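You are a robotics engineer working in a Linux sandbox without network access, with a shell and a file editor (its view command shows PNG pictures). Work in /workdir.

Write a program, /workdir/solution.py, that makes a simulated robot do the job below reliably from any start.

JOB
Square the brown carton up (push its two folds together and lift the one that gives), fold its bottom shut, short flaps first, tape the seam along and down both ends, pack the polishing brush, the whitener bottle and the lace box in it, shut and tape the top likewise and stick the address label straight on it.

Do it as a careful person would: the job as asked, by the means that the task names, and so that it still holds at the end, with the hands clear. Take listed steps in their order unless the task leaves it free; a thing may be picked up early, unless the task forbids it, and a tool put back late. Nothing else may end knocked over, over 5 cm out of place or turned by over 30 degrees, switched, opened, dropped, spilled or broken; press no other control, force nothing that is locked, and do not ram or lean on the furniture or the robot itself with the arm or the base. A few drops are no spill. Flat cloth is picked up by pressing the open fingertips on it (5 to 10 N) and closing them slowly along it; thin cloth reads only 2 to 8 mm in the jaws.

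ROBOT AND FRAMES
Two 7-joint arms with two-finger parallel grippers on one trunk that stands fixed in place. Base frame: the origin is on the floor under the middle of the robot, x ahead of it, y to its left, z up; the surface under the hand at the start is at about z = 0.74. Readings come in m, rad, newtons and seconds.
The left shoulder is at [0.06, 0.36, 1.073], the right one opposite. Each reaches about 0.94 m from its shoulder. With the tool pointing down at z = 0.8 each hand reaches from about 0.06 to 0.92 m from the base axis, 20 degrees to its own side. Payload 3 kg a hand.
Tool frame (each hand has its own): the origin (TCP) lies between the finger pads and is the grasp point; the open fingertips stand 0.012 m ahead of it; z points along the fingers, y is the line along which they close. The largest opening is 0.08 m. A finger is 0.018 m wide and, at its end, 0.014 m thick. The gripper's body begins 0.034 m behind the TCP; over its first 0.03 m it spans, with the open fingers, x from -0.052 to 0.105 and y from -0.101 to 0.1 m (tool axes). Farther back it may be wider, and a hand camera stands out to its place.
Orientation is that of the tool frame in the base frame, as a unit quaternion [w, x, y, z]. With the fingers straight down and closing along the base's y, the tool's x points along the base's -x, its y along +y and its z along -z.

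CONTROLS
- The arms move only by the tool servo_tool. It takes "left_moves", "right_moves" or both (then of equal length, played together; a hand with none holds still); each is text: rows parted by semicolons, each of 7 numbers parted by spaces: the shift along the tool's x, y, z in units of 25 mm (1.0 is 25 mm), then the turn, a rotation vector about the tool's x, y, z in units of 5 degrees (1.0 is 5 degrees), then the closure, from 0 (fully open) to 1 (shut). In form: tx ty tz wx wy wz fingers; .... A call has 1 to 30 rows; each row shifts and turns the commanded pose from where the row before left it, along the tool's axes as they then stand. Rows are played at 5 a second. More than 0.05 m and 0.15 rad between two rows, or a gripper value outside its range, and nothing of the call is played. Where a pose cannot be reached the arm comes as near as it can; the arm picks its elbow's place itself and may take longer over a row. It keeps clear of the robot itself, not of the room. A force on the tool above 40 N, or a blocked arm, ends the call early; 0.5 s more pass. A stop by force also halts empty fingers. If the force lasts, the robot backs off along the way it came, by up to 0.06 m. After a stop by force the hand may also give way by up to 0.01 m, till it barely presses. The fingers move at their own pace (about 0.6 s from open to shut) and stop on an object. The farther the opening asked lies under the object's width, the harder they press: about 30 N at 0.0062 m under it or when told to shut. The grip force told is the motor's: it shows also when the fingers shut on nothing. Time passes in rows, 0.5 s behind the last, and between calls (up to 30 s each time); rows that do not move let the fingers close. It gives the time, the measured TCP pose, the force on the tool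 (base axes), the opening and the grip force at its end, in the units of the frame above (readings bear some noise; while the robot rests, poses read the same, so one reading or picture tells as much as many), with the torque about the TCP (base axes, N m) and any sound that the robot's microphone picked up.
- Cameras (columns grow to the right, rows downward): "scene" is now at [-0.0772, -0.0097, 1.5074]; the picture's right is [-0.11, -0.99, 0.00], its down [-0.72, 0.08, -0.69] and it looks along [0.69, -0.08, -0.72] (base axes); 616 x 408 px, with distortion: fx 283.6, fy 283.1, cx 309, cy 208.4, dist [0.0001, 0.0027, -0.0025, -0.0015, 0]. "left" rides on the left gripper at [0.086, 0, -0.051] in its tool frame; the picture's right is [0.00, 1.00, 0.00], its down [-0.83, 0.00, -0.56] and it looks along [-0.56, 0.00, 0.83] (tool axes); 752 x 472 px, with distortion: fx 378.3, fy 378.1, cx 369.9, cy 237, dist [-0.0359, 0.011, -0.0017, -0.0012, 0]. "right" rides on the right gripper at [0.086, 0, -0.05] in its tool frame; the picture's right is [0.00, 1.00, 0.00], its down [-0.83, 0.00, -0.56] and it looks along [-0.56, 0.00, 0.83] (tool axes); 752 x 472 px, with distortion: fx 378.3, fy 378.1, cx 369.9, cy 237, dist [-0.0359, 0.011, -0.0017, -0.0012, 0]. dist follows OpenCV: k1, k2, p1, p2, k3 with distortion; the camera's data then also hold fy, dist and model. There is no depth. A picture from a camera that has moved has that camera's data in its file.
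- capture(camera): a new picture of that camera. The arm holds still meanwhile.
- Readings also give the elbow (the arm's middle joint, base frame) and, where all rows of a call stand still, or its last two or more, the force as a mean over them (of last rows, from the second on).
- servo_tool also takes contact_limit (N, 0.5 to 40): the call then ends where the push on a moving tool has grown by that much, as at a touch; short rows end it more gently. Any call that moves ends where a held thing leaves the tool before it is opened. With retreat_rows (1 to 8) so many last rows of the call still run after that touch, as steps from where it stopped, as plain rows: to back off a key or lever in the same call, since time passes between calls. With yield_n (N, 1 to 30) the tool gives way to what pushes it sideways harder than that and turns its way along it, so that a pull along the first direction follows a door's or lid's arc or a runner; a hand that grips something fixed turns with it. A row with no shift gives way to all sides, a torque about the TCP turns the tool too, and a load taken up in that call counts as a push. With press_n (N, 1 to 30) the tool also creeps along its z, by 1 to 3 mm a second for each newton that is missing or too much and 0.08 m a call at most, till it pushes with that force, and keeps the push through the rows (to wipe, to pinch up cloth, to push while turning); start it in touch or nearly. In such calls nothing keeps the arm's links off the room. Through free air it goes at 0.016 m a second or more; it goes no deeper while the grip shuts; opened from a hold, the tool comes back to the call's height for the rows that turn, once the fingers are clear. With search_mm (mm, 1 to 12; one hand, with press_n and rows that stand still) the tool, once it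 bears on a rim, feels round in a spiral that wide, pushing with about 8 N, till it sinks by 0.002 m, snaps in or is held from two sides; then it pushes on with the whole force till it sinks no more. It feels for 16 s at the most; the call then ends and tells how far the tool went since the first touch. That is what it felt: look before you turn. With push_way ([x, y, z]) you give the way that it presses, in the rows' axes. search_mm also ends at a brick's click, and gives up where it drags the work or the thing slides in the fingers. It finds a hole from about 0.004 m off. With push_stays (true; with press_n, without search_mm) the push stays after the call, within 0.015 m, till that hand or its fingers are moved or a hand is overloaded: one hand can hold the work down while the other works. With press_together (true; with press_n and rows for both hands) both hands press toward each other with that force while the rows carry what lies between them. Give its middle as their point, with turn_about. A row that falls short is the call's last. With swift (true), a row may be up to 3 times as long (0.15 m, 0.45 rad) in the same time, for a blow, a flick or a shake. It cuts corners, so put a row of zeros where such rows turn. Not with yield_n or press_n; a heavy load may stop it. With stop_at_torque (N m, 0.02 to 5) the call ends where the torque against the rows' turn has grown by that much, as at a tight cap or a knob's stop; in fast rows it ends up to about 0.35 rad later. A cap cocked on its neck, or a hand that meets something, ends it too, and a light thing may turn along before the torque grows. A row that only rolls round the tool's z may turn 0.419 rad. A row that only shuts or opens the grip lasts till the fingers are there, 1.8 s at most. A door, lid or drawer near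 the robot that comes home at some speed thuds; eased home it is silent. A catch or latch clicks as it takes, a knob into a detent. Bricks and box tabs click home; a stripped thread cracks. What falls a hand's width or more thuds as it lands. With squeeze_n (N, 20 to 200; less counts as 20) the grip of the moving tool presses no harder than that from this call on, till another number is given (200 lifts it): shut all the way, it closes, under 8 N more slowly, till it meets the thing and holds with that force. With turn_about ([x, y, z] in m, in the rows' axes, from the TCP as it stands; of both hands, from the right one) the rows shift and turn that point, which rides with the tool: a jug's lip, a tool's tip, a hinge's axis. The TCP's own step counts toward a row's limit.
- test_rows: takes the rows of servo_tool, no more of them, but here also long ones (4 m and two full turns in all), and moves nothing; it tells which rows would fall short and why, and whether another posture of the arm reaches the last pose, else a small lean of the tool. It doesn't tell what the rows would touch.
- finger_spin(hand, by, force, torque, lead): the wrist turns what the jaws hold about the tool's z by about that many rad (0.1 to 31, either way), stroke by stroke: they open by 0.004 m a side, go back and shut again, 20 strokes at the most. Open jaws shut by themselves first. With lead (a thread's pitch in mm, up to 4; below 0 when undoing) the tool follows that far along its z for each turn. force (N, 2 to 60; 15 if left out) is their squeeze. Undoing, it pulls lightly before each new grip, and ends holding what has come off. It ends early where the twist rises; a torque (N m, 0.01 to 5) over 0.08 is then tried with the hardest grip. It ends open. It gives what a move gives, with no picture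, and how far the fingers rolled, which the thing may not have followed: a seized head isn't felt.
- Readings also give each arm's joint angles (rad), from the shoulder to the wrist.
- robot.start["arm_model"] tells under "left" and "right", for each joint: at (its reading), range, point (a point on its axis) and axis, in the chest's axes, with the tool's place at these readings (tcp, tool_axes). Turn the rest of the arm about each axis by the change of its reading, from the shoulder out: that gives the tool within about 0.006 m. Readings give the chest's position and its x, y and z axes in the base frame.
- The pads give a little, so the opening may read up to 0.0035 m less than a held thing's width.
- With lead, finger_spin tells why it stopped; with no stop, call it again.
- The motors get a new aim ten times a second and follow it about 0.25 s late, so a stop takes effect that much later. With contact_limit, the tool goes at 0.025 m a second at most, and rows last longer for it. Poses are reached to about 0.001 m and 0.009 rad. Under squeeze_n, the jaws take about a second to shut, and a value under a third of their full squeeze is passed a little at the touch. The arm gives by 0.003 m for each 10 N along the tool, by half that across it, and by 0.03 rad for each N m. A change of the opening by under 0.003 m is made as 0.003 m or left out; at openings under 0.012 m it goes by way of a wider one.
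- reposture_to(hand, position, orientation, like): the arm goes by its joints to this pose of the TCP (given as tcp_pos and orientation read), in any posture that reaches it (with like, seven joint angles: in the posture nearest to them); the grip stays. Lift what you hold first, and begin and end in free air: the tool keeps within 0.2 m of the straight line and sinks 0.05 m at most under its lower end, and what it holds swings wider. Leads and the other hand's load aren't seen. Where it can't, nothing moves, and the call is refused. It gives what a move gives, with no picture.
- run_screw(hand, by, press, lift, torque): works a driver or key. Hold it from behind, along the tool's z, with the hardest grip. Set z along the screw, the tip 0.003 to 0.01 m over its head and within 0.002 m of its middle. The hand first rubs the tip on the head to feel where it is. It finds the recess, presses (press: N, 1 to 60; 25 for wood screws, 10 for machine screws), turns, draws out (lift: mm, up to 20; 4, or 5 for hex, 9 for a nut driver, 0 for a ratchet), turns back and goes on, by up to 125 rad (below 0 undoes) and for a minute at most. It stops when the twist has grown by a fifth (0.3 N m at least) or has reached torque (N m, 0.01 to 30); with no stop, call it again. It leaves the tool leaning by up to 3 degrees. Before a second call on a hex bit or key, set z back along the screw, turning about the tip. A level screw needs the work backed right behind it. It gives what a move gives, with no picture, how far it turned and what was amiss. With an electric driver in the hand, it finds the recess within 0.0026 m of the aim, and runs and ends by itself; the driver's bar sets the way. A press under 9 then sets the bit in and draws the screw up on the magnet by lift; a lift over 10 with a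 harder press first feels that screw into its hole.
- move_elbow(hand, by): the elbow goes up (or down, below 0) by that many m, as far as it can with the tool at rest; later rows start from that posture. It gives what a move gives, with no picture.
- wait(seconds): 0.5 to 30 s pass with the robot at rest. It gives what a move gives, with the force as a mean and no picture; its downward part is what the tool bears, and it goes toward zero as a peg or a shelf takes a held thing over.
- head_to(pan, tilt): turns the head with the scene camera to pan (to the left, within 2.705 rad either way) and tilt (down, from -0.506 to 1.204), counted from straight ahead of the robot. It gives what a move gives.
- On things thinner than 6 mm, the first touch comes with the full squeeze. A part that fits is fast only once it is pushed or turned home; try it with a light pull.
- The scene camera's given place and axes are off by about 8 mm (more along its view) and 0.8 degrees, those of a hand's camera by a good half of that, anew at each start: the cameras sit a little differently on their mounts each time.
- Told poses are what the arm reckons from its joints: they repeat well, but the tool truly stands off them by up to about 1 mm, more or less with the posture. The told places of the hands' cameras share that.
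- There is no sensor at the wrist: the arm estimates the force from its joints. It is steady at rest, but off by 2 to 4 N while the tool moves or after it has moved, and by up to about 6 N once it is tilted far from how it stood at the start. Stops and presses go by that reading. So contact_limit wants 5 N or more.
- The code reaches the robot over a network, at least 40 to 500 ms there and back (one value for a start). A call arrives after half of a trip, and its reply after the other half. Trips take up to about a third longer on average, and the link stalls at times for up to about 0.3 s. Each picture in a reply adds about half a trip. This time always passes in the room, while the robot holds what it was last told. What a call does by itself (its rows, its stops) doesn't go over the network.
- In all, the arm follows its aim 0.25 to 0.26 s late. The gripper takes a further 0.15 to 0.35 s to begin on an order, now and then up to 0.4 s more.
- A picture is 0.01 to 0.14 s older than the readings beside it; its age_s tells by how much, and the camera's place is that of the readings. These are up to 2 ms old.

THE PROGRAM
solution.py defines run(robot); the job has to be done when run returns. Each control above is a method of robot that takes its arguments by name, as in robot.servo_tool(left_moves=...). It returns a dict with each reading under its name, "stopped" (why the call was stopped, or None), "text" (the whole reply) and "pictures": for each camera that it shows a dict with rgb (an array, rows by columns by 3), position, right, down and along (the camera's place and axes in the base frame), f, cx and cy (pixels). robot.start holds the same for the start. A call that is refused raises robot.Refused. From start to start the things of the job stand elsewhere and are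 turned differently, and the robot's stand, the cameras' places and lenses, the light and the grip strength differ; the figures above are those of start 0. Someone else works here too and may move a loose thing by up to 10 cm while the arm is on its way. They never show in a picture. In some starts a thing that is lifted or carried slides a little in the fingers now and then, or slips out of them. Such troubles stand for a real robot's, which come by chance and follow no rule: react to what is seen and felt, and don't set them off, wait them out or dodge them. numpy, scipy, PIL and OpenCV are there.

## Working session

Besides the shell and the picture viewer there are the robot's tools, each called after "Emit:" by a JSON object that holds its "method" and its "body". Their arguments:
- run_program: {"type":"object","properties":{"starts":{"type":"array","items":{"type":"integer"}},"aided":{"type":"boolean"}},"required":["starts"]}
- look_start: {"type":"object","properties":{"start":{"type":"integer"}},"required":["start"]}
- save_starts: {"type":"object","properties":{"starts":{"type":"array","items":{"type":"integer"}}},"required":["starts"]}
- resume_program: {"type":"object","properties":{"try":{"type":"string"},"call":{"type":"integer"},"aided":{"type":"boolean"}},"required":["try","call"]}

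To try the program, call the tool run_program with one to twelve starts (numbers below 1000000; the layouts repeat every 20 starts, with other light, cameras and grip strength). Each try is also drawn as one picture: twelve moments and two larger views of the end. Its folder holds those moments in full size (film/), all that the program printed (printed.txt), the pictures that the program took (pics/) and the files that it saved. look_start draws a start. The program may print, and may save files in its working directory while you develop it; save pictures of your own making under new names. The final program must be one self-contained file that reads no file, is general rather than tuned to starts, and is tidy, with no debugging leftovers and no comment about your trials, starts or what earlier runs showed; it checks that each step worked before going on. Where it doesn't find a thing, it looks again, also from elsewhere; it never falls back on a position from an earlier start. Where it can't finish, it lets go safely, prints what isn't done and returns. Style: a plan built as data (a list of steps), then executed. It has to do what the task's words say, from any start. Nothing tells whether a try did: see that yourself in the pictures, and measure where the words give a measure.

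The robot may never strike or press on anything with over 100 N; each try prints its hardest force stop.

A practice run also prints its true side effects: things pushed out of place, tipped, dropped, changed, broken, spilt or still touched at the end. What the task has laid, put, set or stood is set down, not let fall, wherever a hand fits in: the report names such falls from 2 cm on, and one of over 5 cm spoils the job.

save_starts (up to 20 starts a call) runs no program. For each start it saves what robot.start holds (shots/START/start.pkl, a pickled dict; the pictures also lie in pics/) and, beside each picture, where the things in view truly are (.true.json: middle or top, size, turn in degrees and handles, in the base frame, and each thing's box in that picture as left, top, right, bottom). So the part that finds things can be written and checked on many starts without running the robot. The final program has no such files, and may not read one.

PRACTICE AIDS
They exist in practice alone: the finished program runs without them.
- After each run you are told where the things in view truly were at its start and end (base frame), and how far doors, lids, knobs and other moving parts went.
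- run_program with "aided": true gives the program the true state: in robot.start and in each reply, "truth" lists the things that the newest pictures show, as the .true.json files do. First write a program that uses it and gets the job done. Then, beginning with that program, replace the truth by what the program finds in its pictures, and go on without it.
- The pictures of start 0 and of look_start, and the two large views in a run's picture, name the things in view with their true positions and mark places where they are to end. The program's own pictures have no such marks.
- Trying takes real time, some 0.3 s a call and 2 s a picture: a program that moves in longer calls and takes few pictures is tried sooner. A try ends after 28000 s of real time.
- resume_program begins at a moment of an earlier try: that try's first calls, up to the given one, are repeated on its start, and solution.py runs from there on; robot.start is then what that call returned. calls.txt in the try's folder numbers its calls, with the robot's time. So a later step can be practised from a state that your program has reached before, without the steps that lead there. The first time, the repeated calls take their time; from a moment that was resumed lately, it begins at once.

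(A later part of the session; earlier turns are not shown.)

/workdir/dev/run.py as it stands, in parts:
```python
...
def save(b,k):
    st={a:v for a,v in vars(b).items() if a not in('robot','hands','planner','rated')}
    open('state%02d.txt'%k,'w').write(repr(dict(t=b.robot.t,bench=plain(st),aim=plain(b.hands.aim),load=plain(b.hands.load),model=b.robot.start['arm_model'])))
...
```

Emit:
{"method": "run_program", "body": {"starts": [27,32,36,29,39,22], "aided": true}}

```text
start 27: the program ran to its end; ended at 879 s after 380 calls; force stops 1, the hardest at 42 N; side effects: none; picture: runs/067_start27/film.png
truly, at the start (base frame, m): polishing brush middle [0.479, 0.145, 0.759], turned 65.0 degrees; brown carton inside top [0.364, -0.123, 0.828], turned -68.0 degrees; whitener bottle middle [0.589, -0.015, 0.775], turned -87.0 degrees; lace box middle [0.353, 0.158, 0.755], turned 115.0 degrees; address label middle [0.619, 0.15, 0.815], turned -65.0 degrees; label feeder middle [0.642, 0.161, 0.777], turned -65.0 degrees; leaflet middle [0.837, -0.228, 0.873], turned -92.0 degrees; brown carton back top flap middle [0.557, -0.227, 0.752], turned to 0.0 degrees (shut 90.0, open 0.0); steel rod middle [0.505, 0.402, 0.762], turned 0.0 degrees; brown carton left top flap middle [0.475, -0.039, 0.749], turned to 0.0 degrees (shut 90.0, open 0.0); brown carton back wall middle [0.47, -0.263, 0.752], turned to 178.0 degrees (shut 90.0, open 0.0); brown carton front top flap middle [0.492, -0.07, 0.742], turned to 0.0 degrees (shut 90.0, open 0.0); steel rod middle [0.505, 0.436, 0.762], turned 0.0 degrees; steel rod middle [0.505, 0.47, 0.762], turned 0.0 degrees; brown carton left wall middle [0.392, -0.074, 0.749], turned to 2.0 degrees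 (shut 90.0, open 0.0); brown carton back bottom flap middle [0.384, -0.299, 0.752], turned to 0.0 degrees (shut 90.0, open 0.0)
truly, at the end (base frame, m): brown carton middle [0.534, -0.271, 0.876], turned 28.0 degrees; polishing brush middle [0.479, 0.145, 0.759], turned 65.0 degrees; brown carton inside top [0.493, -0.195, 0.921], turned 28.0 degrees; whitener bottle middle [0.599, -0.009, 0.775], turned -87.0 degrees; lace box middle [0.353, 0.158, 0.755], turned 115.0 degrees; address label middle [0.619, 0.15, 0.815], turned -65.0 degrees; brown carton left bottom flap middle [0.427, -0.232, 0.922], turned to 91.8 degrees (shut 90.0, open 0.0); brown carton front bottom flap middle [0.514, -0.233, 0.927], turned to 90.3 degrees (shut 90.0, open 0.0); brown carton left wall middle [0.389, -0.251, 0.876], turned to 87.7 degrees (shut 90.0, open 0.0); brown carton back bottom flap middle [0.478, -0.153, 0.927], turned to 90.5 degrees (shut 90.0, open 0.0); brown carton right bottom flap middle [0.565, -0.154, 0.917], turned to 97.7 degrees (shut 90.0, open 0.0); brown carton back wall middle [0.458, -0.115, 0.876], turned to 92.3 degrees (shut 90.0, open 0.0); brown carton left top flap middle [0.388, -0.251, 0.787], turned to -1.2 degrees (shut 90.0, open 0.0); steel rod middle [0.505, 0.402, 0.762], turned 0.0 degrees; steel rod middle [0.505, 0.436, 0.762], turned 0.0 degrees
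truly, parts that move: brown carton back top flap turns from 90 (shut) to 0 (open) degrees: 0 at the start, -2.2 to 4 on the way, 1.6 at the end; brown carton left top flap turns from 90 (shut) to 0 (open) degrees: 0 at the start, -1.3 to 0 on the way, -1.2 at the end; brown carton back wall turns from 90 (shut) to 0 (open) degrees: 178 at the start, 45.5 to 178 on the way, 92.3 at the end; brown carton front top flap turns from 90 (shut) to 0 (open) degrees: 0 at the start, -1.2 to 3.5 on the way, -1.2 at the end; brown carton left wall turns from 90 (shut) to 0 (open) degrees: 2 at the start, 2 to 134.5 on the way, 87.7 at the end; brown carton back bottom flap turns from 90 (shut) to 0 (open) degrees: 0 at the start, -7.9 to 90.5 on the way, 90.5 at the end; brown carton left bottom flap turns from 90 (shut) to 0 (open) degrees: 0 at the start, -0.9 to 150.2 on the way, 91.8 at the end; brown carton front bottom flap turns from 90 (shut) to 0 (open) degrees: 0 at the start, -0.9 to 90.4 on the way, 90.3 at the end
FAILED 1 true_up t=190 Trouble('stopped in row 4 (right hand): the force on the tool passed its limit at 42 N (the readings are from after the stop); the commanded pose is now the measured one') ['true_up:1773', 'carry:1734', 'play:429', 'follow:409', 'fail:417']
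Trouble while trying to square the carton up: stopped in row 4 (right hand): the force on the tool passed its limit at 42 N (the readings are from after the stop); the commanded pose is now the measured one
FAILED 3 tape_seam t=398 Trouble('right hand out of reach, approached as far as the arm can: row 11 (row 11: joint 3, 6 at its end (1 is at the shoulder); short by 0.008 m and 0.017 rad)') ['tape_seam:1913', 'play:429', 'follow:409', 'fail:417']
Trouble while trying to tape the bottom: right hand out of reach, approached as far as the arm can: row 11 (row 11: joint 3, 6 at its end (1 is at the shoulder); short by 0.008 m and 0.017 rad)
FAILED 3 tape_seam t=511 Trouble("right hand out of reach, approached as far as the arm can: row 1 (row 1: the arm would meet the robot's body; short by 0.016 m and 0.0 rad)") ['tape_seam:1917', 'play:429', 'follow:409', 'fail:417']
Trouble while trying to tape the bottom: right hand out of reach, approached as far as the arm can: row 1 (row 1: the arm would meet the robot's body; short by 0.016 m and 0.0 rad)
FAILED 3 tape_seam t=556 Trouble('the tape gun has been moved') ['tape_seam:1900', 'take:1545']
Trouble while trying to tape the bottom: the tape gun has been moved
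FAILED 3 tape_seam t=740 Trouble('there are gaps in the tape') ['tape_seam:1922', 'check_tape:1936']
Trouble while trying to tape the bottom: there are gaps in the tape
FAILED 3 tape_seam t=873 Trouble('there are gaps in the tape') ['tape_seam:1922', 'check_tape:1936']
Trouble while trying to tape the bottom: there are gaps in the tape
GAVE UP at 3 tape the bottom

start 32: the program ran to its end; ended at 985 s after 426 calls; force stops 0; side effects: none; picture: runs/067_start32/film.png
truly, at the start (base frame, m): polishing brush middle [0.328, 0.044, 0.759], turned -21.0 degrees; brown carton inside top [0.349, -0.159, 0.828], turned -100.0 degrees; whitener bottle middle [0.373, 0.263, 0.775], turned 172.0 degrees; lace box middle [0.471, 0.04, 0.755], turned 126.0 degrees; address label middle [0.513, 0.19, 0.815], turned -96.0 degrees; label feeder middle [0.539, 0.188, 0.777], turned -96.0 degrees; leaflet middle [0.759, -0.168, 0.873], turned -107.0 degrees; brown carton front top flap middle [0.485, -0.183, 0.742], turned to 0.0 degrees (shut 90.0, open 0.0); brown carton back top flap middle [0.457, -0.35, 0.752], turned to 0.0 degrees (shut 90.0, open 0.0); brown carton left top flap middle [0.487, -0.147, 0.749], turned to 0.0 degrees (shut 90.0, open 0.0); steel rod middle [0.455, 0.402, 0.762], turned 0.0 degrees; steel rod middle [0.455, 0.436, 0.762], turned 0.0 degrees; brown carton back wall middle [0.364, -0.334, 0.752], turned to 178.0 degrees (shut 90.0, open 0.0); brown carton left wall middle [0.398, -0.132, 0.749], turned to 2.0 degrees (shut 90.0, open 0.0); red tape gun middle [0.522, -0.553, 0.769], turned 8.0 degrees; steel rod middle [0.455, 0.47, 0.762], turned 0.0 degrees
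truly, at the end (base frame, m): brown carton middle [0.363, -0.07, 0.792], turned 9.0 degrees; address label middle [0.372, -0.111, 0.845], turned 98.0 degrees; brown carton back top flap middle [0.389, -0.197, 0.843], turned to 90.3 degrees (shut 90.0, open 0.0); brown carton back wall middle [0.396, -0.24, 0.792], turned to 92.3 degrees (shut 90.0, open 0.0); steel rod middle [0.455, 0.402, 0.762], turned 0.0 degrees; steel rod middle [0.455, 0.436, 0.762], turned 0.0 degrees; steel rod middle [0.455, 0.47, 0.762], turned 0.0 degrees; brown carton right top flap middle [0.458, -0.145, 0.836], turned to 94.1 degrees (shut 90.0, open 0.0); brown carton left top flap middle [0.302, -0.165, 0.837], turned to 93.4 degrees (shut 90.0, open 0.0)
truly, parts that move: brown carton front top flap turns from 90 (shut) to 0 (open) degrees: 0 at the start, -1.1 to 90.4 on the way, 90.3 at the end; brown carton back top flap turns from 90 (shut) to 0 (open) degrees: 0 at the start, -1.5 to 90.4 on the way, 90.3 at the end; brown carton left top flap turns from 90 (shut) to 0 (open) degrees: 0 at the start, -1.4 to 154 on the way, 93.4 at the end; brown carton back wall turns from 90 (shut) to 0 (open) degrees: 178 at the start, 45.5 to 178 on the way, 92.3 at the end; brown carton left wall turns from 90 (shut) to 0 (open) degrees: 2 at the start, 2 to 134.5 on the way, 87.7 at the end; brown carton left bottom flap turns from 90 (shut) to 0 (open) degrees: 0 at the start, -0.4 to 94 on the way, 89.9 at the end; brown carton front bottom flap turns from 90 (shut) to 0 (open) degrees: 0 at the start, 0 to 90.4 on the way, 90 at the end; brown carton right top flap turns from 90 (shut) to 0 (open) degrees: -0 at the start, -0.4 to 155.4 on the way, 94.1 at the end
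FAILED 1 open_carton t=98 Trouble('the arms cannot reach there') ['open_carton:1694', 'begin:1470', 'take_up:1464']
Trouble while trying to square the carton up: the arms cannot reach there
ALL DONE upright 0.3761 -0.1544 yaw -171.2 sh 90.0 fl [85. 86. 91. 89.] | [0.363, -0.07, 0.792] 9.0/90 BTF=90 RTF=94 LTF=93

start 36: the program ran to its end; ended at 386 s after 158 calls; force stops 0; side effects: none; picture: runs/067_start36/film.png
truly, at the start (base frame, m): brown carton middle [0.414, -0.125, 0.742], turned -81.0 degrees; polishing brush middle [0.338, 0.08, 0.759], turned 86.0 degrees; brown carton inside top [0.37, -0.132, 0.828], turned -81.0 degrees; whitener bottle middle [0.464, 0.089, 0.775], turned -81.0 degrees; lace box middle [0.334, 0.254, 0.755], turned 17.0 degrees; address label middle [0.603, 0.123, 0.815], turned -121.0 degrees; label feeder middle [0.625, 0.11, 0.777], turned -121.0 degrees; steel rod middle [0.455, 0.402, 0.762], turned 0.0 degrees; steel rod middle [0.455, 0.436, 0.762], turned 0.0 degrees; brown carton back top flap middle [0.533, -0.278, 0.752], turned to 0.0 degrees (shut 90.0, open 0.0); brown carton back wall middle [0.441, -0.293, 0.752], turned to 178.0 degrees (shut 90.0, open 0.0); steel rod middle [0.455, 0.47, 0.762], turned 0.0 degrees; brown carton front top flap middle [0.507, -0.111, 0.742], turned to 0.0 degrees (shut 90.0, open 0.0); brown carton left top flap middle [0.498, -0.076, 0.749], turned to 0.0 degrees (shut 90.0, open 0.0); brown carton left wall middle [0.409, -0.09, 0.749], turned to 2.0 degrees (shut 90.0, open 0.0); brown carton back bottom flap middle [0.348, -0.307, 0.752], turned to 0.0 degrees (shut 90.0, open 0.0)
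truly, at the end (base frame, m): brown carton middle [0.435, -0.1, 0.876], turned -136.0 degrees; polishing brush middle [0.338, 0.08, 0.759], turned 86.0 degrees; brown carton inside top [0.496, -0.162, 0.921], turned -136.0 degrees; whitener bottle middle [0.464, 0.089, 0.775], turned -81.0 degrees; lace box middle [0.334, 0.254, 0.755], turned 17.0 degrees; address label middle [0.603, 0.123, 0.815], turned -121.0 degrees; brown carton right bottom flap middle [0.44, -0.215, 0.921], turned to 92.3 degrees (shut 90.0, open 0.0); brown carton back bottom flap middle [0.536, -0.198, 0.955], turned to 49.9 degrees (shut 90.0, open 0.0); brown carton right wall middle [0.41, -0.246, 0.876], turned to 91.2 degrees (shut 90.0, open 0.0); brown carton front bottom flap middle [0.457, -0.123, 0.957], turned to 47.0 degrees (shut 90.0, open 0.0); brown carton back wall middle [0.559, -0.222, 0.876], turned to 88.8 degrees (shut 90.0, open 0.0); brown carton left bottom flap middle [0.554, -0.107, 0.92], turned to 94.8 degrees (shut 90.0, open 0.0); steel rod middle [0.455, 0.402, 0.762], turned 0.0 degrees; steel rod middle [0.455, 0.436, 0.762], turned 0.0 degrees; brown carton right top flap middle [0.41, -0.246, 0.787], turned to 0.2 degrees (shut 90.0, open 0.0); steel rod middle [0.455, 0.47, 0.762], turned 0.0 degrees
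truly, parts that move: brown carton back top flap turns from 90 (shut) to 0 (open) degrees: 0 at the start, -5.3 to 0.4 on the way, 0.3 at the end; brown carton back wall turns from 90 (shut) to 0 (open) degrees: 178 at the start, 45 to 178 on the way, 88.8 at the end; brown carton front top flap turns from 90 (shut) to 0 (open) degrees: 0 at the start, 0 to 2.6 on the way, 0.6 at the end; brown carton left top flap turns from 90 (shut) to 0 (open) degrees: 0 at the start, -1.7 to 0 on the way, -1.2 at the end; brown carton left wall turns from 90 (shut) to 0 (open) degrees: 2 at the start, 2 to 135 on the way, 91.2 at the end; brown carton back bottom flap turns from 90 (shut) to 0 (open) degrees: 0 at the start, -7.1 to 86.8 on the way, 49.9 at the end; brown carton left bottom flap turns from 90 (shut) to 0 (open) degrees: 0 at the start, -0.2 to 156.5 on the way, 94.8 at the end; brown carton front bottom flap turns from 90 (shut) to 0 (open) degrees: 0 at the start, -0.6 to 82.3 on the way, 47 at the end
FAILED 3 tape_seam t=319 Trouble('the tape gun is not under the hand') ['tape_seam:1900', 'take:1540']
Trouble while trying to tape the bottom: the tape gun is not under the hand
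FAILED 3 tape_seam t=333 Trouble('the tape gun is not under the hand') ['tape_seam:1900', 'take:1540']
Trouble while trying to tape the bottom: the tape gun is not under the hand
FAILED 3 tape_seam t=348 Trouble('the tape gun is not under the hand') ['tape_seam:1900', 'take:1540']
Trouble while trying to tape the bottom: the tape gun is not under the hand
FAILED 3 tape_seam t=363 Trouble('the tape gun is not under the hand') ['tape_seam:1900', 'take:1540']
Trouble while trying to tape the bottom: the tape gun is not under the hand
FAILED 3 tape_seam t=378 Trouble('the tape gun is not under the hand') ['tape_seam:1900', 'take:1540']
Trouble while trying to tape the bottom: the tape gun is not under the hand
GAVE UP at 3 tape the bottom

start 29: the program ran to its end; ended at 997 s after 445 calls; force stops 0; side effects: none; picture: runs/067_start29/film.png
truly, at the start (base frame, m): brown carton middle [0.431, -0.201, 0.742], turned -74.0 degrees; polishing brush middle [0.38, 0.015, 0.759], turned 113.0 degrees; brown carton inside top [0.388, -0.213, 0.828], turned -74.0 degrees; whitener bottle middle [0.315, 0.192, 0.775], turned 179.0 degrees; lace box middle [0.453, 0.2, 0.755], turned 30.0 degrees; address label middle [0.58, 0.053, 0.815], turned -58.0 degrees; brown carton back wall middle [0.477, -0.364, 0.752], turned to 178.0 degrees (shut 90.0, open 0.0); brown carton back top flap middle [0.568, -0.338, 0.752], turned to 0.0 degrees (shut 90.0, open 0.0); brown carton back bottom flap middle [0.387, -0.39, 0.752], turned to 0.0 degrees (shut 90.0, open 0.0); brown carton front top flap middle [0.521, -0.175, 0.742], turned to 0.0 degrees (shut 90.0, open 0.0); leaflet middle [0.757, -0.293, 0.873], turned -97.0 degrees; brown carton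 left wall middle [0.421, -0.167, 0.749], turned to 2.0 degrees (shut 90.0, open 0.0); brown carton left top flap middle [0.508, -0.142, 0.749], turned to 0.0 degrees (shut 90.0, open 0.0); label feeder middle [0.602, 0.067, 0.777], turned -58.0 degrees; brown carton front bottom flap middle [0.341, -0.226, 0.742], turned to 0.0 degrees (shut 90.0, open 0.0); brown carton left bottom flap middle [0.335, -0.191, 0.749], turned to 0.0 degrees (shut 90.0, open 0.0)
truly, at the end (base frame, m): brown carton middle [0.433, -0.145, 0.876], turned -129.0 degrees; polishing brush middle [0.341, 0.146, 0.759], turned 113.0 degrees; brown carton inside top [0.501, -0.2, 0.921], turned -129.0 degrees; whitener bottle middle [0.304, 0.218, 0.775], turned 177.0 degrees; lace box middle [0.453, 0.2, 0.755], turned 30.0 degrees; address label middle [0.58, 0.053, 0.815], turned -58.0 degrees; brown carton right bottom flap middle [0.451, -0.263, 0.919], turned to 95.8 degrees (shut 90.0, open 0.0); brown carton right wall middle [0.423, -0.296, 0.876], turned to 89.1 degrees (shut 90.0, open 0.0); brown carton back bottom flap middle [0.533, -0.229, 0.927], turned to 90.5 degrees (shut 90.0, open 0.0); brown carton front bottom flap middle [0.467, -0.173, 0.927], turned to 90.5 degrees (shut 90.0, open 0.0); brown carton back wall middle [0.567, -0.257, 0.876], turned to 90.9 degrees (shut 90.0, open 0.0); brown carton left bottom flap middle [0.549, -0.139, 0.919], turned to 95.5 degrees (shut 90.0, open 0.0); brown carton right top flap middle [0.423, -0.296, 0.787], turned to 0.2 degrees (shut 90.0, open 0.0); steel rod middle [0.455, 0.386, 0.762], turned 0.0 degrees; steel rod middle [0.455, 0.42, 0.762], turned 0.0 degrees; steel rod middle [0.455, 0.352, 0.762], turned 0.0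 degrees
truly, parts that move: brown carton back wall turns from 90 (shut) to 0 (open) degrees: 178 at the start, 45 to 178 on the way, 90.9 at the end; brown carton back top flap turns from 90 (shut) to 0 (open) degrees: 0 at the start, -2.5 to 2.9 on the way, 1.7 at the end; brown carton back bottom flap turns from 90 (shut) to 0 (open) degrees: 0 at the start, -5.9 to 90.7 on the way, 90.5 at the end; brown carton front top flap turns from 90 (shut) to 0 (open) degrees: 0 at the start, -1.4 to 2.9 on the way, -0.1 at the end; brown carton left wall turns from 90 (shut) to 0 (open) degrees: 2 at the start, 2 to 135 on the way, 89.1 at the end; brown carton left top flap turns from 90 (shut) to 0 (open) degrees: 0 at the start, -1.3 to 0 on the way, -1.2 at the end; brown carton front bottom flap turns from 90 (shut) to 0 (open) degrees: 0 at the start, 0 to 90.6 on the way, 90.5 at the end; brown carton left bottom flap turns from 90 (shut) to 0 (open) degrees: 0 at the start, -0.7 to 157.5 on the way, 95.5 at the end
FAILED 1 slide_clear t=50 Trouble('moved meanwhile: polishing brush') ['slide_clear:1677', 'move_aside:1594', 'begin:1472', 'recheck:1432']
Trouble while trying to square the carton up: moved meanwhile: polishing brush
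FAILED 3 tape_seam t=484 Trouble('there are gaps in the tape') ['tape_seam:1922', 'check_tape:1936']
Trouble while trying to tape the bottom: there are gaps in the tape
FAILED 3 tape_seam t=617 Trouble('there are gaps in the tape') ['tape_seam:1922', 'check_tape:1936']
Trouble while trying to tape the bottom: there are gaps in the tape
FAILED 3 tape_seam t=753 Trouble('there are gaps in the tape') ['tape_seam:1922', 'check_tape:1936']
Trouble while trying to tape the bottom: there are gaps in the tape
FAILED 3 tape_seam t=884 Trouble('there are gaps in the tape') ['tape_seam:1922', 'check_tape:1936']
Trouble while trying to tape the bottom: there are gaps in the tape
FAILED 3 tape_seam t=989 Trouble('stopped (right hand): the held thing left the tool; the commanded pose is now the measured one') ['tape_seam:1919', 'put_back:1564', 'take_up:1465', 'take_up:574', '<genexpr>:574']
Trouble while trying to tape the bottom: stopped (right hand): the held thing left the tool; the commanded pose is now the measured one
The tape gun has slipped out of the right hand.
GAVE UP at 3 tape the bottom

start 39: the program ran to its end; ended at 332 s after 69 calls; force stops 0; side effects: none; picture: runs/067_start39/film.png
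truly, at the start (base frame, m): brown carton middle [0.699, -0.254, 0.742], turned -109.0 degrees; polishing brush middle [0.588, 0.001, 0.759], turned 156.0 degrees; brown carton inside top [0.657, -0.24, 0.828], turned -109.0 degrees; whitener bottle middle [0.693, 0.112, 0.775], turned 93.0 degrees; lace box middle [0.569, 0.181, 0.755], turned -28.0 degrees; address label middle [0.814, 0.037, 0.815], turned -63.0 degrees; brown carton back bottom flap middle [0.556, -0.385, 0.752], turned to 0.0 degrees (shut 90.0, open 0.0); brown carton front bottom flap middle [0.61, -0.224, 0.742], turned to 0.0 degrees (shut 90.0, open 0.0); brown carton back wall middle [0.645, -0.415, 0.752], turned to 178.0 degrees (shut 90.0, open 0.0); brown carton left bottom flap middle [0.625, -0.192, 0.749], turned to 0.0 degrees (shut 90.0, open 0.0); brown carton left wall middle [0.71, -0.221, 0.749], turned to 2.0 degrees (shut 90.0, open 0.0); brown carton right bottom flap middle [0.549, -0.42, 0.745], turned to -0.0 degrees (shut 90.0, open 0.0); brown carton back top flap middle [0.734, -0.445, 0.752], turned to 0.0 degrees (shut 90.0, open 0.0); brown carton front top flap middle [0.788, -0.284, 0.742], turned to 0.0 degrees (shut 90.0, open 0.0); brown carton left top flap middle [0.795, -0.25, 0.749], turned to 0.0 degrees (shut 90.0, open 0.0); leaflet middle [0.983, -0.346, 0.873], turned -99.0 degrees
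truly, at the end (base frame, m): brown carton middle [0.699, -0.254, 0.742], turned -109.0 degrees; polishing brush middle [0.55, 0.115, 0.759], turned 156.0 degrees; brown carton inside top [0.657, -0.24, 0.828], turned -109.0 degrees; whitener bottle middle [0.693, 0.112, 0.775], turned 93.0 degrees; lace box middle [0.569, 0.181, 0.755], turned -28.0 degrees; address label middle [0.814, 0.037, 0.815], turned -63.0 degrees
truly, parts that move: brown carton back bottom flap turns from 90 (shut) to 0 (open) degrees: 0 at the start, 0 to 0 on the way, 0 at the end; brown carton front bottom flap turns from 90 (shut) to 0 (open) degrees: 0 at the start, 0 to 0 on the way, 0 at the end; brown carton back wall turns from 90 (shut) to 0 (open) degrees: 178 at the start, 178 to 178 on the way, 178 at the end; brown carton left bottom flap turns from 90 (shut) to 0 (open) degrees: 0 at the start, 0 to 0 on the way, 0 at the end; brown carton left wall turns from 90 (shut) to 0 (open) degrees: 2 at the start, 2 to 2 on the way, 2 at the end; brown carton right bottom flap turns from 90 (shut) to 0 (open) degrees: -0 at the start, -0 to -0 on the way, -0 at the end; brown carton back top flap turns from 90 (shut) to 0 (open) degrees: 0 at the start, 0 to 0 on the way, 0 at the end; brown carton front top flap turns from 90 (shut) to 0 (open) degrees: 0 at the start, 0 to 0 on the way, 0 at the end
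FAILED 1 slide_clear t=172 Trouble('there is no room to move the polishing brush aside') ['slide_clear:1677', 'move_aside:1600']
Trouble while trying to square the carton up: there is no room to move the polishing brush aside
FAILED 1 slide_clear t=204 Trouble('there is no room to move the polishing brush aside') ['slide_clear:1677', 'move_aside:1600']
Trouble while trying to square the carton up: there is no room to move the polishing brush aside
FAILED 1 slide_clear t=236 Trouble('there is no room to move the polishing brush aside') ['slide_clear:1677', 'move_aside:1600']
Trouble while trying to square the carton up: there is no room to move the polishing brush aside
FAILED 1 slide_clear t=268 Trouble('there is no room to move the polishing brush aside') ['slide_clear:1677', 'move_aside:1600']
Trouble while trying to square the carton up: there is no room to move the polishing brush aside
FAILED 1 slide_clear t=300 Trouble('there is no room to move the polishing brush aside') ['slide_clear:1677', 'move_aside:1600']
Trouble while trying to square the carton up: there is no room to move the polishing brush aside
GAVE UP at 1 square the carton up

start 22: the program ran to its end; ended at 750 s after 275 calls; force stops 0; side effects: none; picture: runs/067_start22/film.png
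truly, at the start (base frame, m): brown carton middle [0.549, -0.132, 0.742], turned -101.0 degrees; polishing brush middle [0.326, -0.078, 0.759], turned 30.0 degrees; brown carton inside top [0.505, -0.124, 0.828], turned -101.0 degrees; whitener bottle middle [0.342, 0.037, 0.775], turned -2.0 degrees; lace box middle [0.434, 0.14, 0.755], turned 85.0 degrees; address label middle [0.561, 0.125, 0.815], turned -64.0 degrees; label feeder middle [0.585, 0.137, 0.777], turned -64.0 degrees; steel rod middle [0.455, 0.352, 0.762], turned 0.0 degrees; leaflet middle [0.783, -0.251, 0.873], turned -96.0 degrees; steel rod middle [0.455, 0.386, 0.762], turned 0.0 degrees; brown carton back top flap middle [0.61, -0.317, 0.752], turned to 0.0 degrees (shut 90.0, open 0.0); steel rod middle [0.455, 0.42, 0.762], turned 0.0 degrees; brown carton back wall middle [0.517, -0.299, 0.752], turned to 178.0 degrees (shut 90.0, open 0.0); steel rod middle [0.455, 0.454, 0.762], turned 0.0 degrees; brown carton left wall middle [0.555, -0.098, 0.749], turned to 2.0 degrees (shut 90.0, open 0.0); brown carton left bottom flap middle [0.467, -0.081, 0.749], turned to 0.0 degrees (shut 90.0, open 0.0)
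truly, at the end (base frame, m): brown carton middle [0.395, -0.101, 0.792], turned 48.0 degrees; polishing brush middle [0.326, -0.078, 0.759], turned 30.0 degrees; brown carton inside top [0.46, -0.159, 0.748], turned 48.0 degrees; whitener bottle middle [0.342, 0.037, 0.775], turned -2.0 degrees; lace box middle [0.459, -0.111, 0.762], turned -41.0 degrees; address label middle [0.561, 0.125, 0.815], turned -64.0 degrees; brown carton left top flap middle [0.38, -0.249, 0.882], turned to -1.2 degrees (shut 90.0, open 0.0); brown carton back top flap middle [0.528, -0.213, 0.886], turned to 0.4 degrees (shut 90.0, open 0.0); brown carton front top flap middle [0.395, -0.101, 0.886], turned to -0.9 degrees (shut 90.0, open 0.0); brown carton left wall middle [0.381, -0.248, 0.792], turned to 88.2 degrees (shut 90.0, open 0.0); steel rod middle [0.455, 0.386, 0.762], turned 0.0 degrees; steel rod middle [0.455, 0.42, 0.762], turned 0.0 degrees; steel rod middle [0.455, 0.352, 0.762], turned 0.0 degrees; steel rod middle [0.455, 0.454, 0.762], turned 0.0 degrees; steel rod middle [0.455, 0.488, 0.762], turned 0.0 degrees
truly, parts that move: brown carton back top flap turns from 90 (shut) to 0 (open) degrees: 0 at the start, 0 to 1.1 on the way, 0.4 at the end; brown carton back wall turns from 90 (shut) to 0 (open) degrees: 178 at the start, 45.6 to 178 on the way, 91.8 at the end; brown carton left wall turns from 90 (shut) to 0 (open) degrees: 2 at the start, 2 to 134.4 on the way, 88.2 at the end; brown carton left bottom flap turns from 90 (shut) to 0 (open) degrees: 0 at the start, -0.9 to 153.4 on the way, 91.3 at the end; brown carton left top flap turns from 90 (shut) to 0 (open) degrees: 0 at the start, -1.3 to 0 on the way, -1.2 at the end; brown carton front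 bottom flap turns from 90 (shut) to 0 (open) degrees: 0 at the start, -1.4 to 90.4 on the way, 90.3 at the end; brown carton front top flap turns from 90 (shut) to 0 (open) degrees: 0 at the start, -0.9 to 4.1 on the way, -0.9 at the end; brown carton back bottom flap turns from 90 (shut) to 0 (open) degrees: 0 at the start, -6.5 to 90.4 on the way, 90.3 at the end
FAILED 4 make_room t=509 Trouble('the arms found no free way') ['make_room:1876', 'carry:1732', 'begin:1470', 'take_up:1465', 'take_up:576']
Trouble while trying to turn the carton over: the arms found no free way
FAILED 6 pack t=730 Trouble('there is no room to move the polishing brush aside') ['pack:2005', 'move_aside:1600']
Trouble while trying to pack the polishing brush: there is no room to move the polishing brush aside
FAILED 6 pack t=730 Trouble('there is no room to move the polishing brush aside') ['pack:2005', 'move_aside:1600']
Trouble while trying to pack the polishing brush: there is no room to move the polishing brush aside
FAILED 6 pack t=730 Trouble('there is no room to move the polishing brush aside') ['pack:2005', 'move_aside:1600']
Trouble while trying to pack the polishing brush: there is no room to move the polishing brush aside
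FAILED 6 pack t=730 Trouble('there is no room to move the polishing brush aside') ['pack:2005', 'move_aside:1600']
Trouble while trying to pack the polishing brush: there is no room to move the polishing brush aside
FAILED 6 pack t=730 Trouble('there is no room to move the polishing brush aside') ['pack:2005', 'move_aside:1600']
Trouble while trying to pack the polishing brush: there is no room to move the polishing brush aside
GAVE UP at 6 pack the polishing brush
```

```bash
cd /workdir
cat dev/ctx.py dev/zoom.py; ls runs/067_start29 | head -30; ls runs/067_start29/pics | tail -42 | grep png | tr '\n' ' '; sed -n 1,200p parts/44_views.py
```

```text
#!/usr/bin/env python3
# ctx.py RUN_startS [nth FAILED] [lines before] [after] [width]
import sys,re,glob
a=sys.argv; d=glob.glob('/workdir/runs/%s'%a[1].replace(':','_start'))[0]; L=open(d+'/log.txt').read().split('\n')
n,before,after,w=[int(x) for x in a[2:]]+[0,6,0,210][len(a)-2:]
i=[k for k,l in enumerate(L) if l.startswith('FAILED')][n] if n<50 else next(k for k,l in enumerate(L) if re.match(r'\d+\.\d ',l) and float(l.split()[0])>=n)
for l in L[i-before:i+1+after]:
    l=re.sub(r"'(left|right)_moves': ",lambda m:m[1][0].upper(),l); l=re.sub(r'(\d\.\d{3})\d+',r'\1',l); l=l.replace('servo_tool ','').replace("reposture_to {'hand': ","rp ").replace(', ',' ').replace(' []','').replace("{'camera': ",'').replace('array','')
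    print(re.sub(r'(?<![\d.])0\.','.',l)[:w])
import sys,glob
from PIL import Image
# zoom.py n[:l,t,r,b] ... pictures counted from the end of the newest run
fs=sorted(glob.glob(sorted(glob.glob('/workdir/runs/*'))[-1]+'/pics/*.png'))
ims=[]
for a in sys.argv[1:]:
    n,_,box=a.partition(':'); im=Image.open(fs[-int(n)]).convert('RGB')
    if 'scene' not in fs[-int(n)]: im=im.rotate(180)
    if box: im=im.crop(tuple(map(int,box.split(','))))
    s=min(720/im.width,480/im.height); ims.append(im.resize((int(im.width*s),int(im.height*s)),Image.LANCZOS))
W=Image.new('RGB',(720*min(2,len(ims)),480*((len(ims)+1)//2)))
for k,im in enumerate(ims): W.paste(im,(720*(k%2),480*(k//2)))
W.save('/workdir/my/m.png')
calls.txt
film
film.png
joints.txt
log.txt
pics
printed.txt
solution.py
state01.txt
state02.txt
state03.txt
view001.pkl
view002.pkl
view003.pkl
view004.pkl
view005.pkl
view006.pkl
view007.pkl
view008.pkl
view009.pkl
view010.pkl
view011.pkl
view012.pkl
view013.pkl
view014.pkl
view015.pkl
view016.pkl
view017.pkl
view018.pkl
view019.pkl
296_scene.png 299_scene.png 304_scene.png 305_right.png 316_scene.png 360_scene.png 363_right.png 364_scene.png 367_scene.png 372_scene.png 373_right.png 384_scene.png 426_scene.png 428_right.png 429_scene.png 431_scene.png 435_scene.png 436_right.png 444_scene.png 478_scene.png 482_scene.png 
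# ---------------------------------------------------------------- pictures

class View:
    """An undistorted picture with its camera's place, the colours relative to the table's, and what the arms hide."""

    def __init__(self, picture, mount, balls):
        self.mount = mount
        self.told_place = np.array(picture["position"])
        self.told_axes = np.column_stack([picture[axis] for axis in ("right", "down", "along")])
        self.focus = vec(picture["f"], picture.get("fy", picture["f"]))
        self.centre = vec(picture["cx"], picture["cy"])
        K = np.array([[self.focus[0], 0, self.centre[0]], [0, self.focus[1], self.centre[1]], [0, 0, 1]])
        rgb = cv2.undistort(np.asarray(picture["rgb"], np.float32), K, np.array(picture.get("dist", np.zeros(5))))
        self.size = np.array(rgb.shape[1::-1])
        red, green, blue = np.moveaxis(np.log(cv2.GaussianBlur(rgb, (0, 0), 0.8) + 8), 2, 0)
        colour = np.dstack([green, red - green, blue - green])
        self.rays = self.ray(np.dstack(np.meshgrid(*(np.arange(n) for n in self.size))))
        self.arm_depth = self.depth_of(*balls)
        wood = (np.abs(colour - vec(4.9, 0.1, -0.35)) < vec(1.1, 0.22, 0.26)).all(2) & (self.arm_depth > 2)
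        self.colour = (colour - (np.median(colour[wood], 0) if wood.any() else 0)).astype(np.float32)
        self.redness = redness = self.colour[..., 1] - 0.5 * self.colour[..., 2]
        self.tone = np.dstack([2 * np.exp(self.colour[..., 0] / 2), 2.5 * redness])
        self.card = np.interp(cv2.GaussianBlur(redness, (0, 0), 1.2), (-0.08, 0, 0.04, 0.1, 0.16), (-1, 0, 1, 1, -1))

    def camera(self):
        """The camera's place and axes, set right by what is known of its mount."""
        return (self.told_place + self.told_axes @ self.mount[:3],
                self.told_axes @ cv2.Rodrigues(self.mount[3:].copy())[0])

    def ray(self, pixels):
        flat = (pixels - self.centre) / self.focus
        rays = np.concatenate([flat, np.ones_like(flat[..., :1])], -1) @ self.camera()[1].T
        return rays / np.linalg.norm(rays, axis=-1, keepdims=True)

    def project(self, points):
        place, axes = self.camera()
        own = (points - place) @ axes
        return own[..., :2] / np.maximum(own[..., 2:], 0.01) * self.focus + self.centre

    def on_level(self, rays, z):
        place = self.camera()[0]
        return place + rays * (z - place[2]) / np.minimum(rays[..., 2:], -1e-3)

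    def depth_of(self, centres, radii):
        """For each pixel, how far away the nearest of the balls is."""
        offsets = centres - self.camera()[0]
        far = np.linalg.norm(offsets, axis=1)
        apart = far > radii + 0.035
        offsets, far, radii = offsets[apart], far[apart], radii[apart] + 0.004 + 0.012 * far[apart]
        hit = self.rays[2::4, 2::4] @ offsets.T > np.sqrt(far ** 2 - radii ** 2)
        return cv2.resize(np.where(hit, far - radii, 9).min(2, initial=9), self.size, interpolation=cv2.INTER_NEAREST)

    def sample(self, image, pixels):
        flat = pixels.reshape(len(pixels), -1, 2).astype(np.float32)
        values = cv2.remap(image.astype(np.float32, copy=False), flat, None, cv2.INTER_LINEAR)
        return values.reshape(pixels.shape[:-1] + image.shape[2:])

    def shows(self, points):
        """Whether points lie in the picture and in front of the arms."""
        depth = self.sample(cv2.erode(self.arm_depth, np.ones((3, 3))), self.project(points))
        return depth > np.linalg.norm(points - self.camera()[0], axis=-1)


# ---------------------------------------------------------------- the loose things

Kind = namedtuple("Kind", "parts colour yaws")
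Sighting = namedtuple("Sighting", "pose view outline match seen")


def prism(x, y, length, width, low, high, rounding=0.0):
    """The corners of an upright block or cylinder that stands on the table, in its thing's axes."""
    corners = [vec(x + np.sign(cos(a)) * (length / 2 - rounding), y + np.sign(sin(a)) * (width / 2 - rounding), 0)
               + rounding * heading(a) for a in (np.arange(7.5, 360, 15) if rounding else range(45, 360, 90))]
    return np.array([corner + (TABLE + z) * Z for corner in corners for z in (low, high)])


def white(light, red, blue):
    return (light > np.maximum(-0.35, cv2.dilate(light, np.ones((7, 7))) - 0.5)) & (blue > 0.11) & (abs(red + 0.11) < 0.14)


BRUSH, BOTTLE, BOX, LABEL = "polishing brush", "whitener bottle", "lace box", "address label"
GUN, LEAFLET = "tape gun", "leaflet"
GOODS = (BOX, BRUSH, BOTTLE)
SYMMETRY = {BOX: 180, BRUSH: 180, BOTTLE: 0.01, LABEL: 180, GUN: 360}
KINDS = {
    BOX: Kind([prism(0, 0, 0.085, 0.048, 0.001, 0.03)],
              lambda light, red, blue: (red > 0.17) & (red - blue > 0.38), (-60, 0, 60)),
    BRUSH: Kind([prism(0, 0, 0.118, 0.041, 0.021, 0.035, 0.011)],
                lambda light, red, blue: (red + 0.5 * blue > 0.085) & (red < 0.4) & (blue > -0.13) & (red > 0.02),
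                (-60, 0, 60)),
    BOTTLE: Kind([prism(0, 0, 0.028, 0.028, 0.0555, 0.071, 0.014)], lambda light, red, blue: red < -0.3, (0,)),
    GUN: Kind([prism(0.036, 0.0095, 0.074, 0.074, 0.0535, 0.0545, 0.037),
               prism(-0.087, -0.017, 0.129, 0.02, 0.016, 0.044, 0.004)],
              lambda light, red, blue: (red > 0.36) & (blue > -0.12), range(0, 360, 60)),
    LABEL: Kind([prism(0, 0, 0.114, 0.076, 0.0745, 0.075)], white, (-30, 0, 30)),
    LEAFLET: Kind([np.array([(x, y, z) for y in (-0.21, 0.21) for x, z in ((0, TABLE), (0.1, 1.03))])], white, (0,)),
}


def posed(points, pose):
    """Points of a thing that stands at (x, y, yaw)."""
    return points @ turn(Z, pose[2]).T + vec(pose[0], pose[1], 0)


def hulls(view, kind, pose):
    flat = [view.project(posed(part, pose)) for part in kind.parts]
    return [points[cv2.convexHull(points.astype(np.float32), returnPoints=False)[:, 0]] for points in flat]


def misfit(view, kind, pose, outline):
    """How many pixels the outline lies outside of the thing, less an even spread that blur accounts for."""
    distances = []
    for hull in hulls(view, kind, pose):
        sides = np.roll(hull, -1, 0) - hull
        normals = sides[:, ::-1] * (1, -1) / (np.linalg.norm(sides, axis=1, keepdims=True) + 1e-9)
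        distances.append((outline @ normals.T - (hull * normals).sum(1)).max(1))
    distances = np.min(distances, 0)
    return distances - np.clip(np.average(distances, weights=1 / (1 + (distances / 2) ** 4)), -1.5, 1.5)


def shape_of(view, outlines):
    mask = np.zeros(view.arm_depth.shape, np.uint8)
    for outline in outlines:
        cv2.fillConvexPoly(mask, np.clip(outline, -5000, 5000).round().astype(np.int32), 1)
    return mask > 0


def sightings(view, kind, free):
    """Every patch of the kind's colour in the free part of a picture, with the pose that fits it, the best first."""
    inner = cv2.erode(free.astype(np.uint8), np.ones((5, 5)), borderValue=0)
    mask = cv2.morphologyEx((kind.colour(*np.moveaxis(view.colour, 2, 0)) & free).astype(np.uint8),
                            cv2.MORPH_CLOSE, np.ones((3, 3)))
    mask = cv2.morphologyEx(mask, cv2.MORPH_OPEN, np.ones((3, 3)))
    corners = np.concatenate(kind.parts)
    middle, reach = corners.mean(0), np.linalg.norm(np.ptp(corners, axis=0)[:2])
    patches = [c[:, 0] for c in cv2.findContours(mask, cv2.RETR_EXTERNAL, cv2.CHAIN_APPROX_NONE)[0] if len(c) > 14]
    places = np.array([view.on_level(view.ray(patch.mean(0)), middle[2]) for patch in patches])
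    found = []
    for patch, place in zip(patches, places):
        group = [patch] if len(kind.parts) == 1 else [
            p for p, other in zip(patches, places) if np.linalg.norm(other - place) < 0.7 * reach]
        outline = np.concatenate(group)
        spread = view.on_level(view.ray(outline), middle[2])
        outline = outline[inner[outline[:, 1], outline[:, 0]] > 0].astype(float)
        if len(outline) < 12 or not 0.4 < np.linalg.norm(np.ptp(spread, axis=0)) / reach < 2.6:
            continue
        outline = outline[::1 + len(outline) // 90]
        fits = [least_squares(lambda pose: misfit(view, kind, pose, outline),
                              [*(spread.mean(0) - turn(Z, yaw) @ middle)[:2], yaw], x_scale=(0.01, 0.01, 10),
                              loss="soft_l1", max_nfev=12) for yaw in kind.yaws]
        pose = least_squares(lambda pose: misfit(view, kind, pose, outline), min(fits, key=lambda f: f.cost).x,
                             x_scale=(0.01, 0.01, 10), loss="cauchy", max_nfev=20).x
        pose[2] = wrap(pose[2])
        shapes = hulls(view, kind, pose)
        model, filled = shape_of(view, shapes) & free, cv2.fillPoly(np.zeros_like(mask), group, 1) > 0
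        found.append(Sighting(pose, view, outline, (model & filled).sum() / (model | filled).sum(),
                              model.sum() / (1 + sum(cv2.contourArea(shape.astype(np.float32)) for shape in shapes))))
    return sorted(found, key=lambda s: -s.match * min(1, s.seen + 0.2))


def table_top(view):
    """The table, from where its wood begins ahead of the robot and ends to the right."""
    xs, ys = np.arange(0.1, 1.3, 0.004), np.arange(0.3, -1.4, -0.01)
    grid = np.stack(np.broadcast_arrays(xs[:, None], ys, TABLE), -1)
    light, red, blue = np.moveaxis(view.sample(view.colour, view.project(grid)), 2, 0)
    shown = view.shows(grid)
    wood = (light > -0.45) & (np.abs(red) < 0.12) & (np.abs(blue) < 0.1) & shown
    ahead = ys > -0.45
    rows = np.flatnonzero(wood[:, ahead].sum(1) > 0.5 * np.maximum(shown[:, ahead].sum(1), 20))
    if not len(rows):
        raise Trouble("the table is not to be seen")
    front = xs[rows[0]]
    deep = (xs > front + 0.25) & (xs < front + 0.6)
    right = ys[np.flatnonzero(wood[deep].sum(0) > 0.3 * np.maximum(shown[deep].sum(0), 10))[-1]]
    return upright_block((front + 0.34, right + 1.0), 0, 0.68, 2.0, TABLE - 0.04, TABLE)


def calibrate(seen, mounts):
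    """Adjusts the cameras' mounts so that all sightings of each thing agree. Gives the things' poses."""
    names = list(seen)
    spread = np.concatenate([np.repeat((0.006, 0.01) if camera == "scene" else (0.003, 0.005), 3) for camera in mounts])

    def residuals(numbers):
        for mount, values in zip(mounts.values(), numbers[:18].reshape(3, 6)):
            mount[:] = values
        misses = [misfit(s.view, KINDS[name], pose, s.outline) for name, pose in zip(names, numbers[18:].reshape(-1, 3))
                  for s in seen[name]]
        return np.concatenate([numbers[:18] / spread]
                              + [np.sign(m) * np.sqrt(np.log1p(m ** 2) * 20 / len(m)) for m in misses])

    numbers = np.concatenate([np.zeros(18)] + [np.median([s.pose for s in seen[name]], 0) for name in names])
    scale = np.concatenate([spread, np.tile((0.005, 0.005, 3), len(names))])
    numbers = least_squares(residuals, numbers, x_scale=scale, max_nfev=40, ftol=1e-4).x
    residuals(numbers)
    return dict(zip(names, numbers[18:].reshape(-1, 3)))
```

```bash
cd /workdir; cat > dev/z.py <<'E'
import sys,glob
from PIL import Image
# z.py RUN:START:NUM[:l,t,r,b] ... pictures by call number (NUM<0: counted from the end among hand pictures)
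ims=[]
for a in sys.argv[1:]:
    r,s,n,*box=a.split(':'); fs=sorted(glob.glob(f'/workdir/runs/{r}_start{s}/pics/*.png'))
    f=[f for f in fs if 'scene' not in f][int(n)] if n[0]=='-' else [f for f in fs if f.split('/')[-1].startswith('%03d'%int(n))][0]
    im=Image.open(f).convert('RGB'); print(f.split('/')[-1],end=' ')
    if 'scene' not in f: im=im.rotate(180)
    if box: im=im.crop(tuple(map(int,box[0].split(','))))
    s=min(640/im.width,410/im.height); ims.append(im.resize((int(im.width*s),int(im.height*s)),Image.LANCZOS))
W=Image.new('RGB',(640*min(2,len(ims)),410*((len(ims)+1)//2)))
for k,im in enumerate(ims): W.paste(im,(640*(k%2),410*(k//2)))
W.save('/workdir/my/m.png')
E
ls runs/067_start29/pics runs/067_start27/pics runs/067_start36/pics| grep png | grep -v scene | tr '\n' ' '; python3 dev/z.py 067:29:-2 067:29:-7 067:27:-1 067:36:-1
```

```text
000_left.png 000_right.png 008_left.png 011_left.png 013_left.png 018_right.png 021_right.png 023_right.png 166_right.png 214_right.png 267_right.png 290_right.png 344_right.png 349_left.png 358_right.png 409_right.png 414_left.png 000_left.png 000_right.png 008_left.png 011_left.png 013_left.png 018_right.png 021_right.png 023_right.png 168_right.png 225_right.png 233_right.png 295_right.png 305_right.png 363_right.png 373_right.png 428_right.png 436_right.png 000_left.png 000_right.png 009_left.png 011_left.png 014_left.png 019_right.png 022_right.png 024_right.png 151_right.png 159_right.png 167_right.png 175_right.png 183_right.png 428_right.png 233_right.png 414_left.png 183_right.png 
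```

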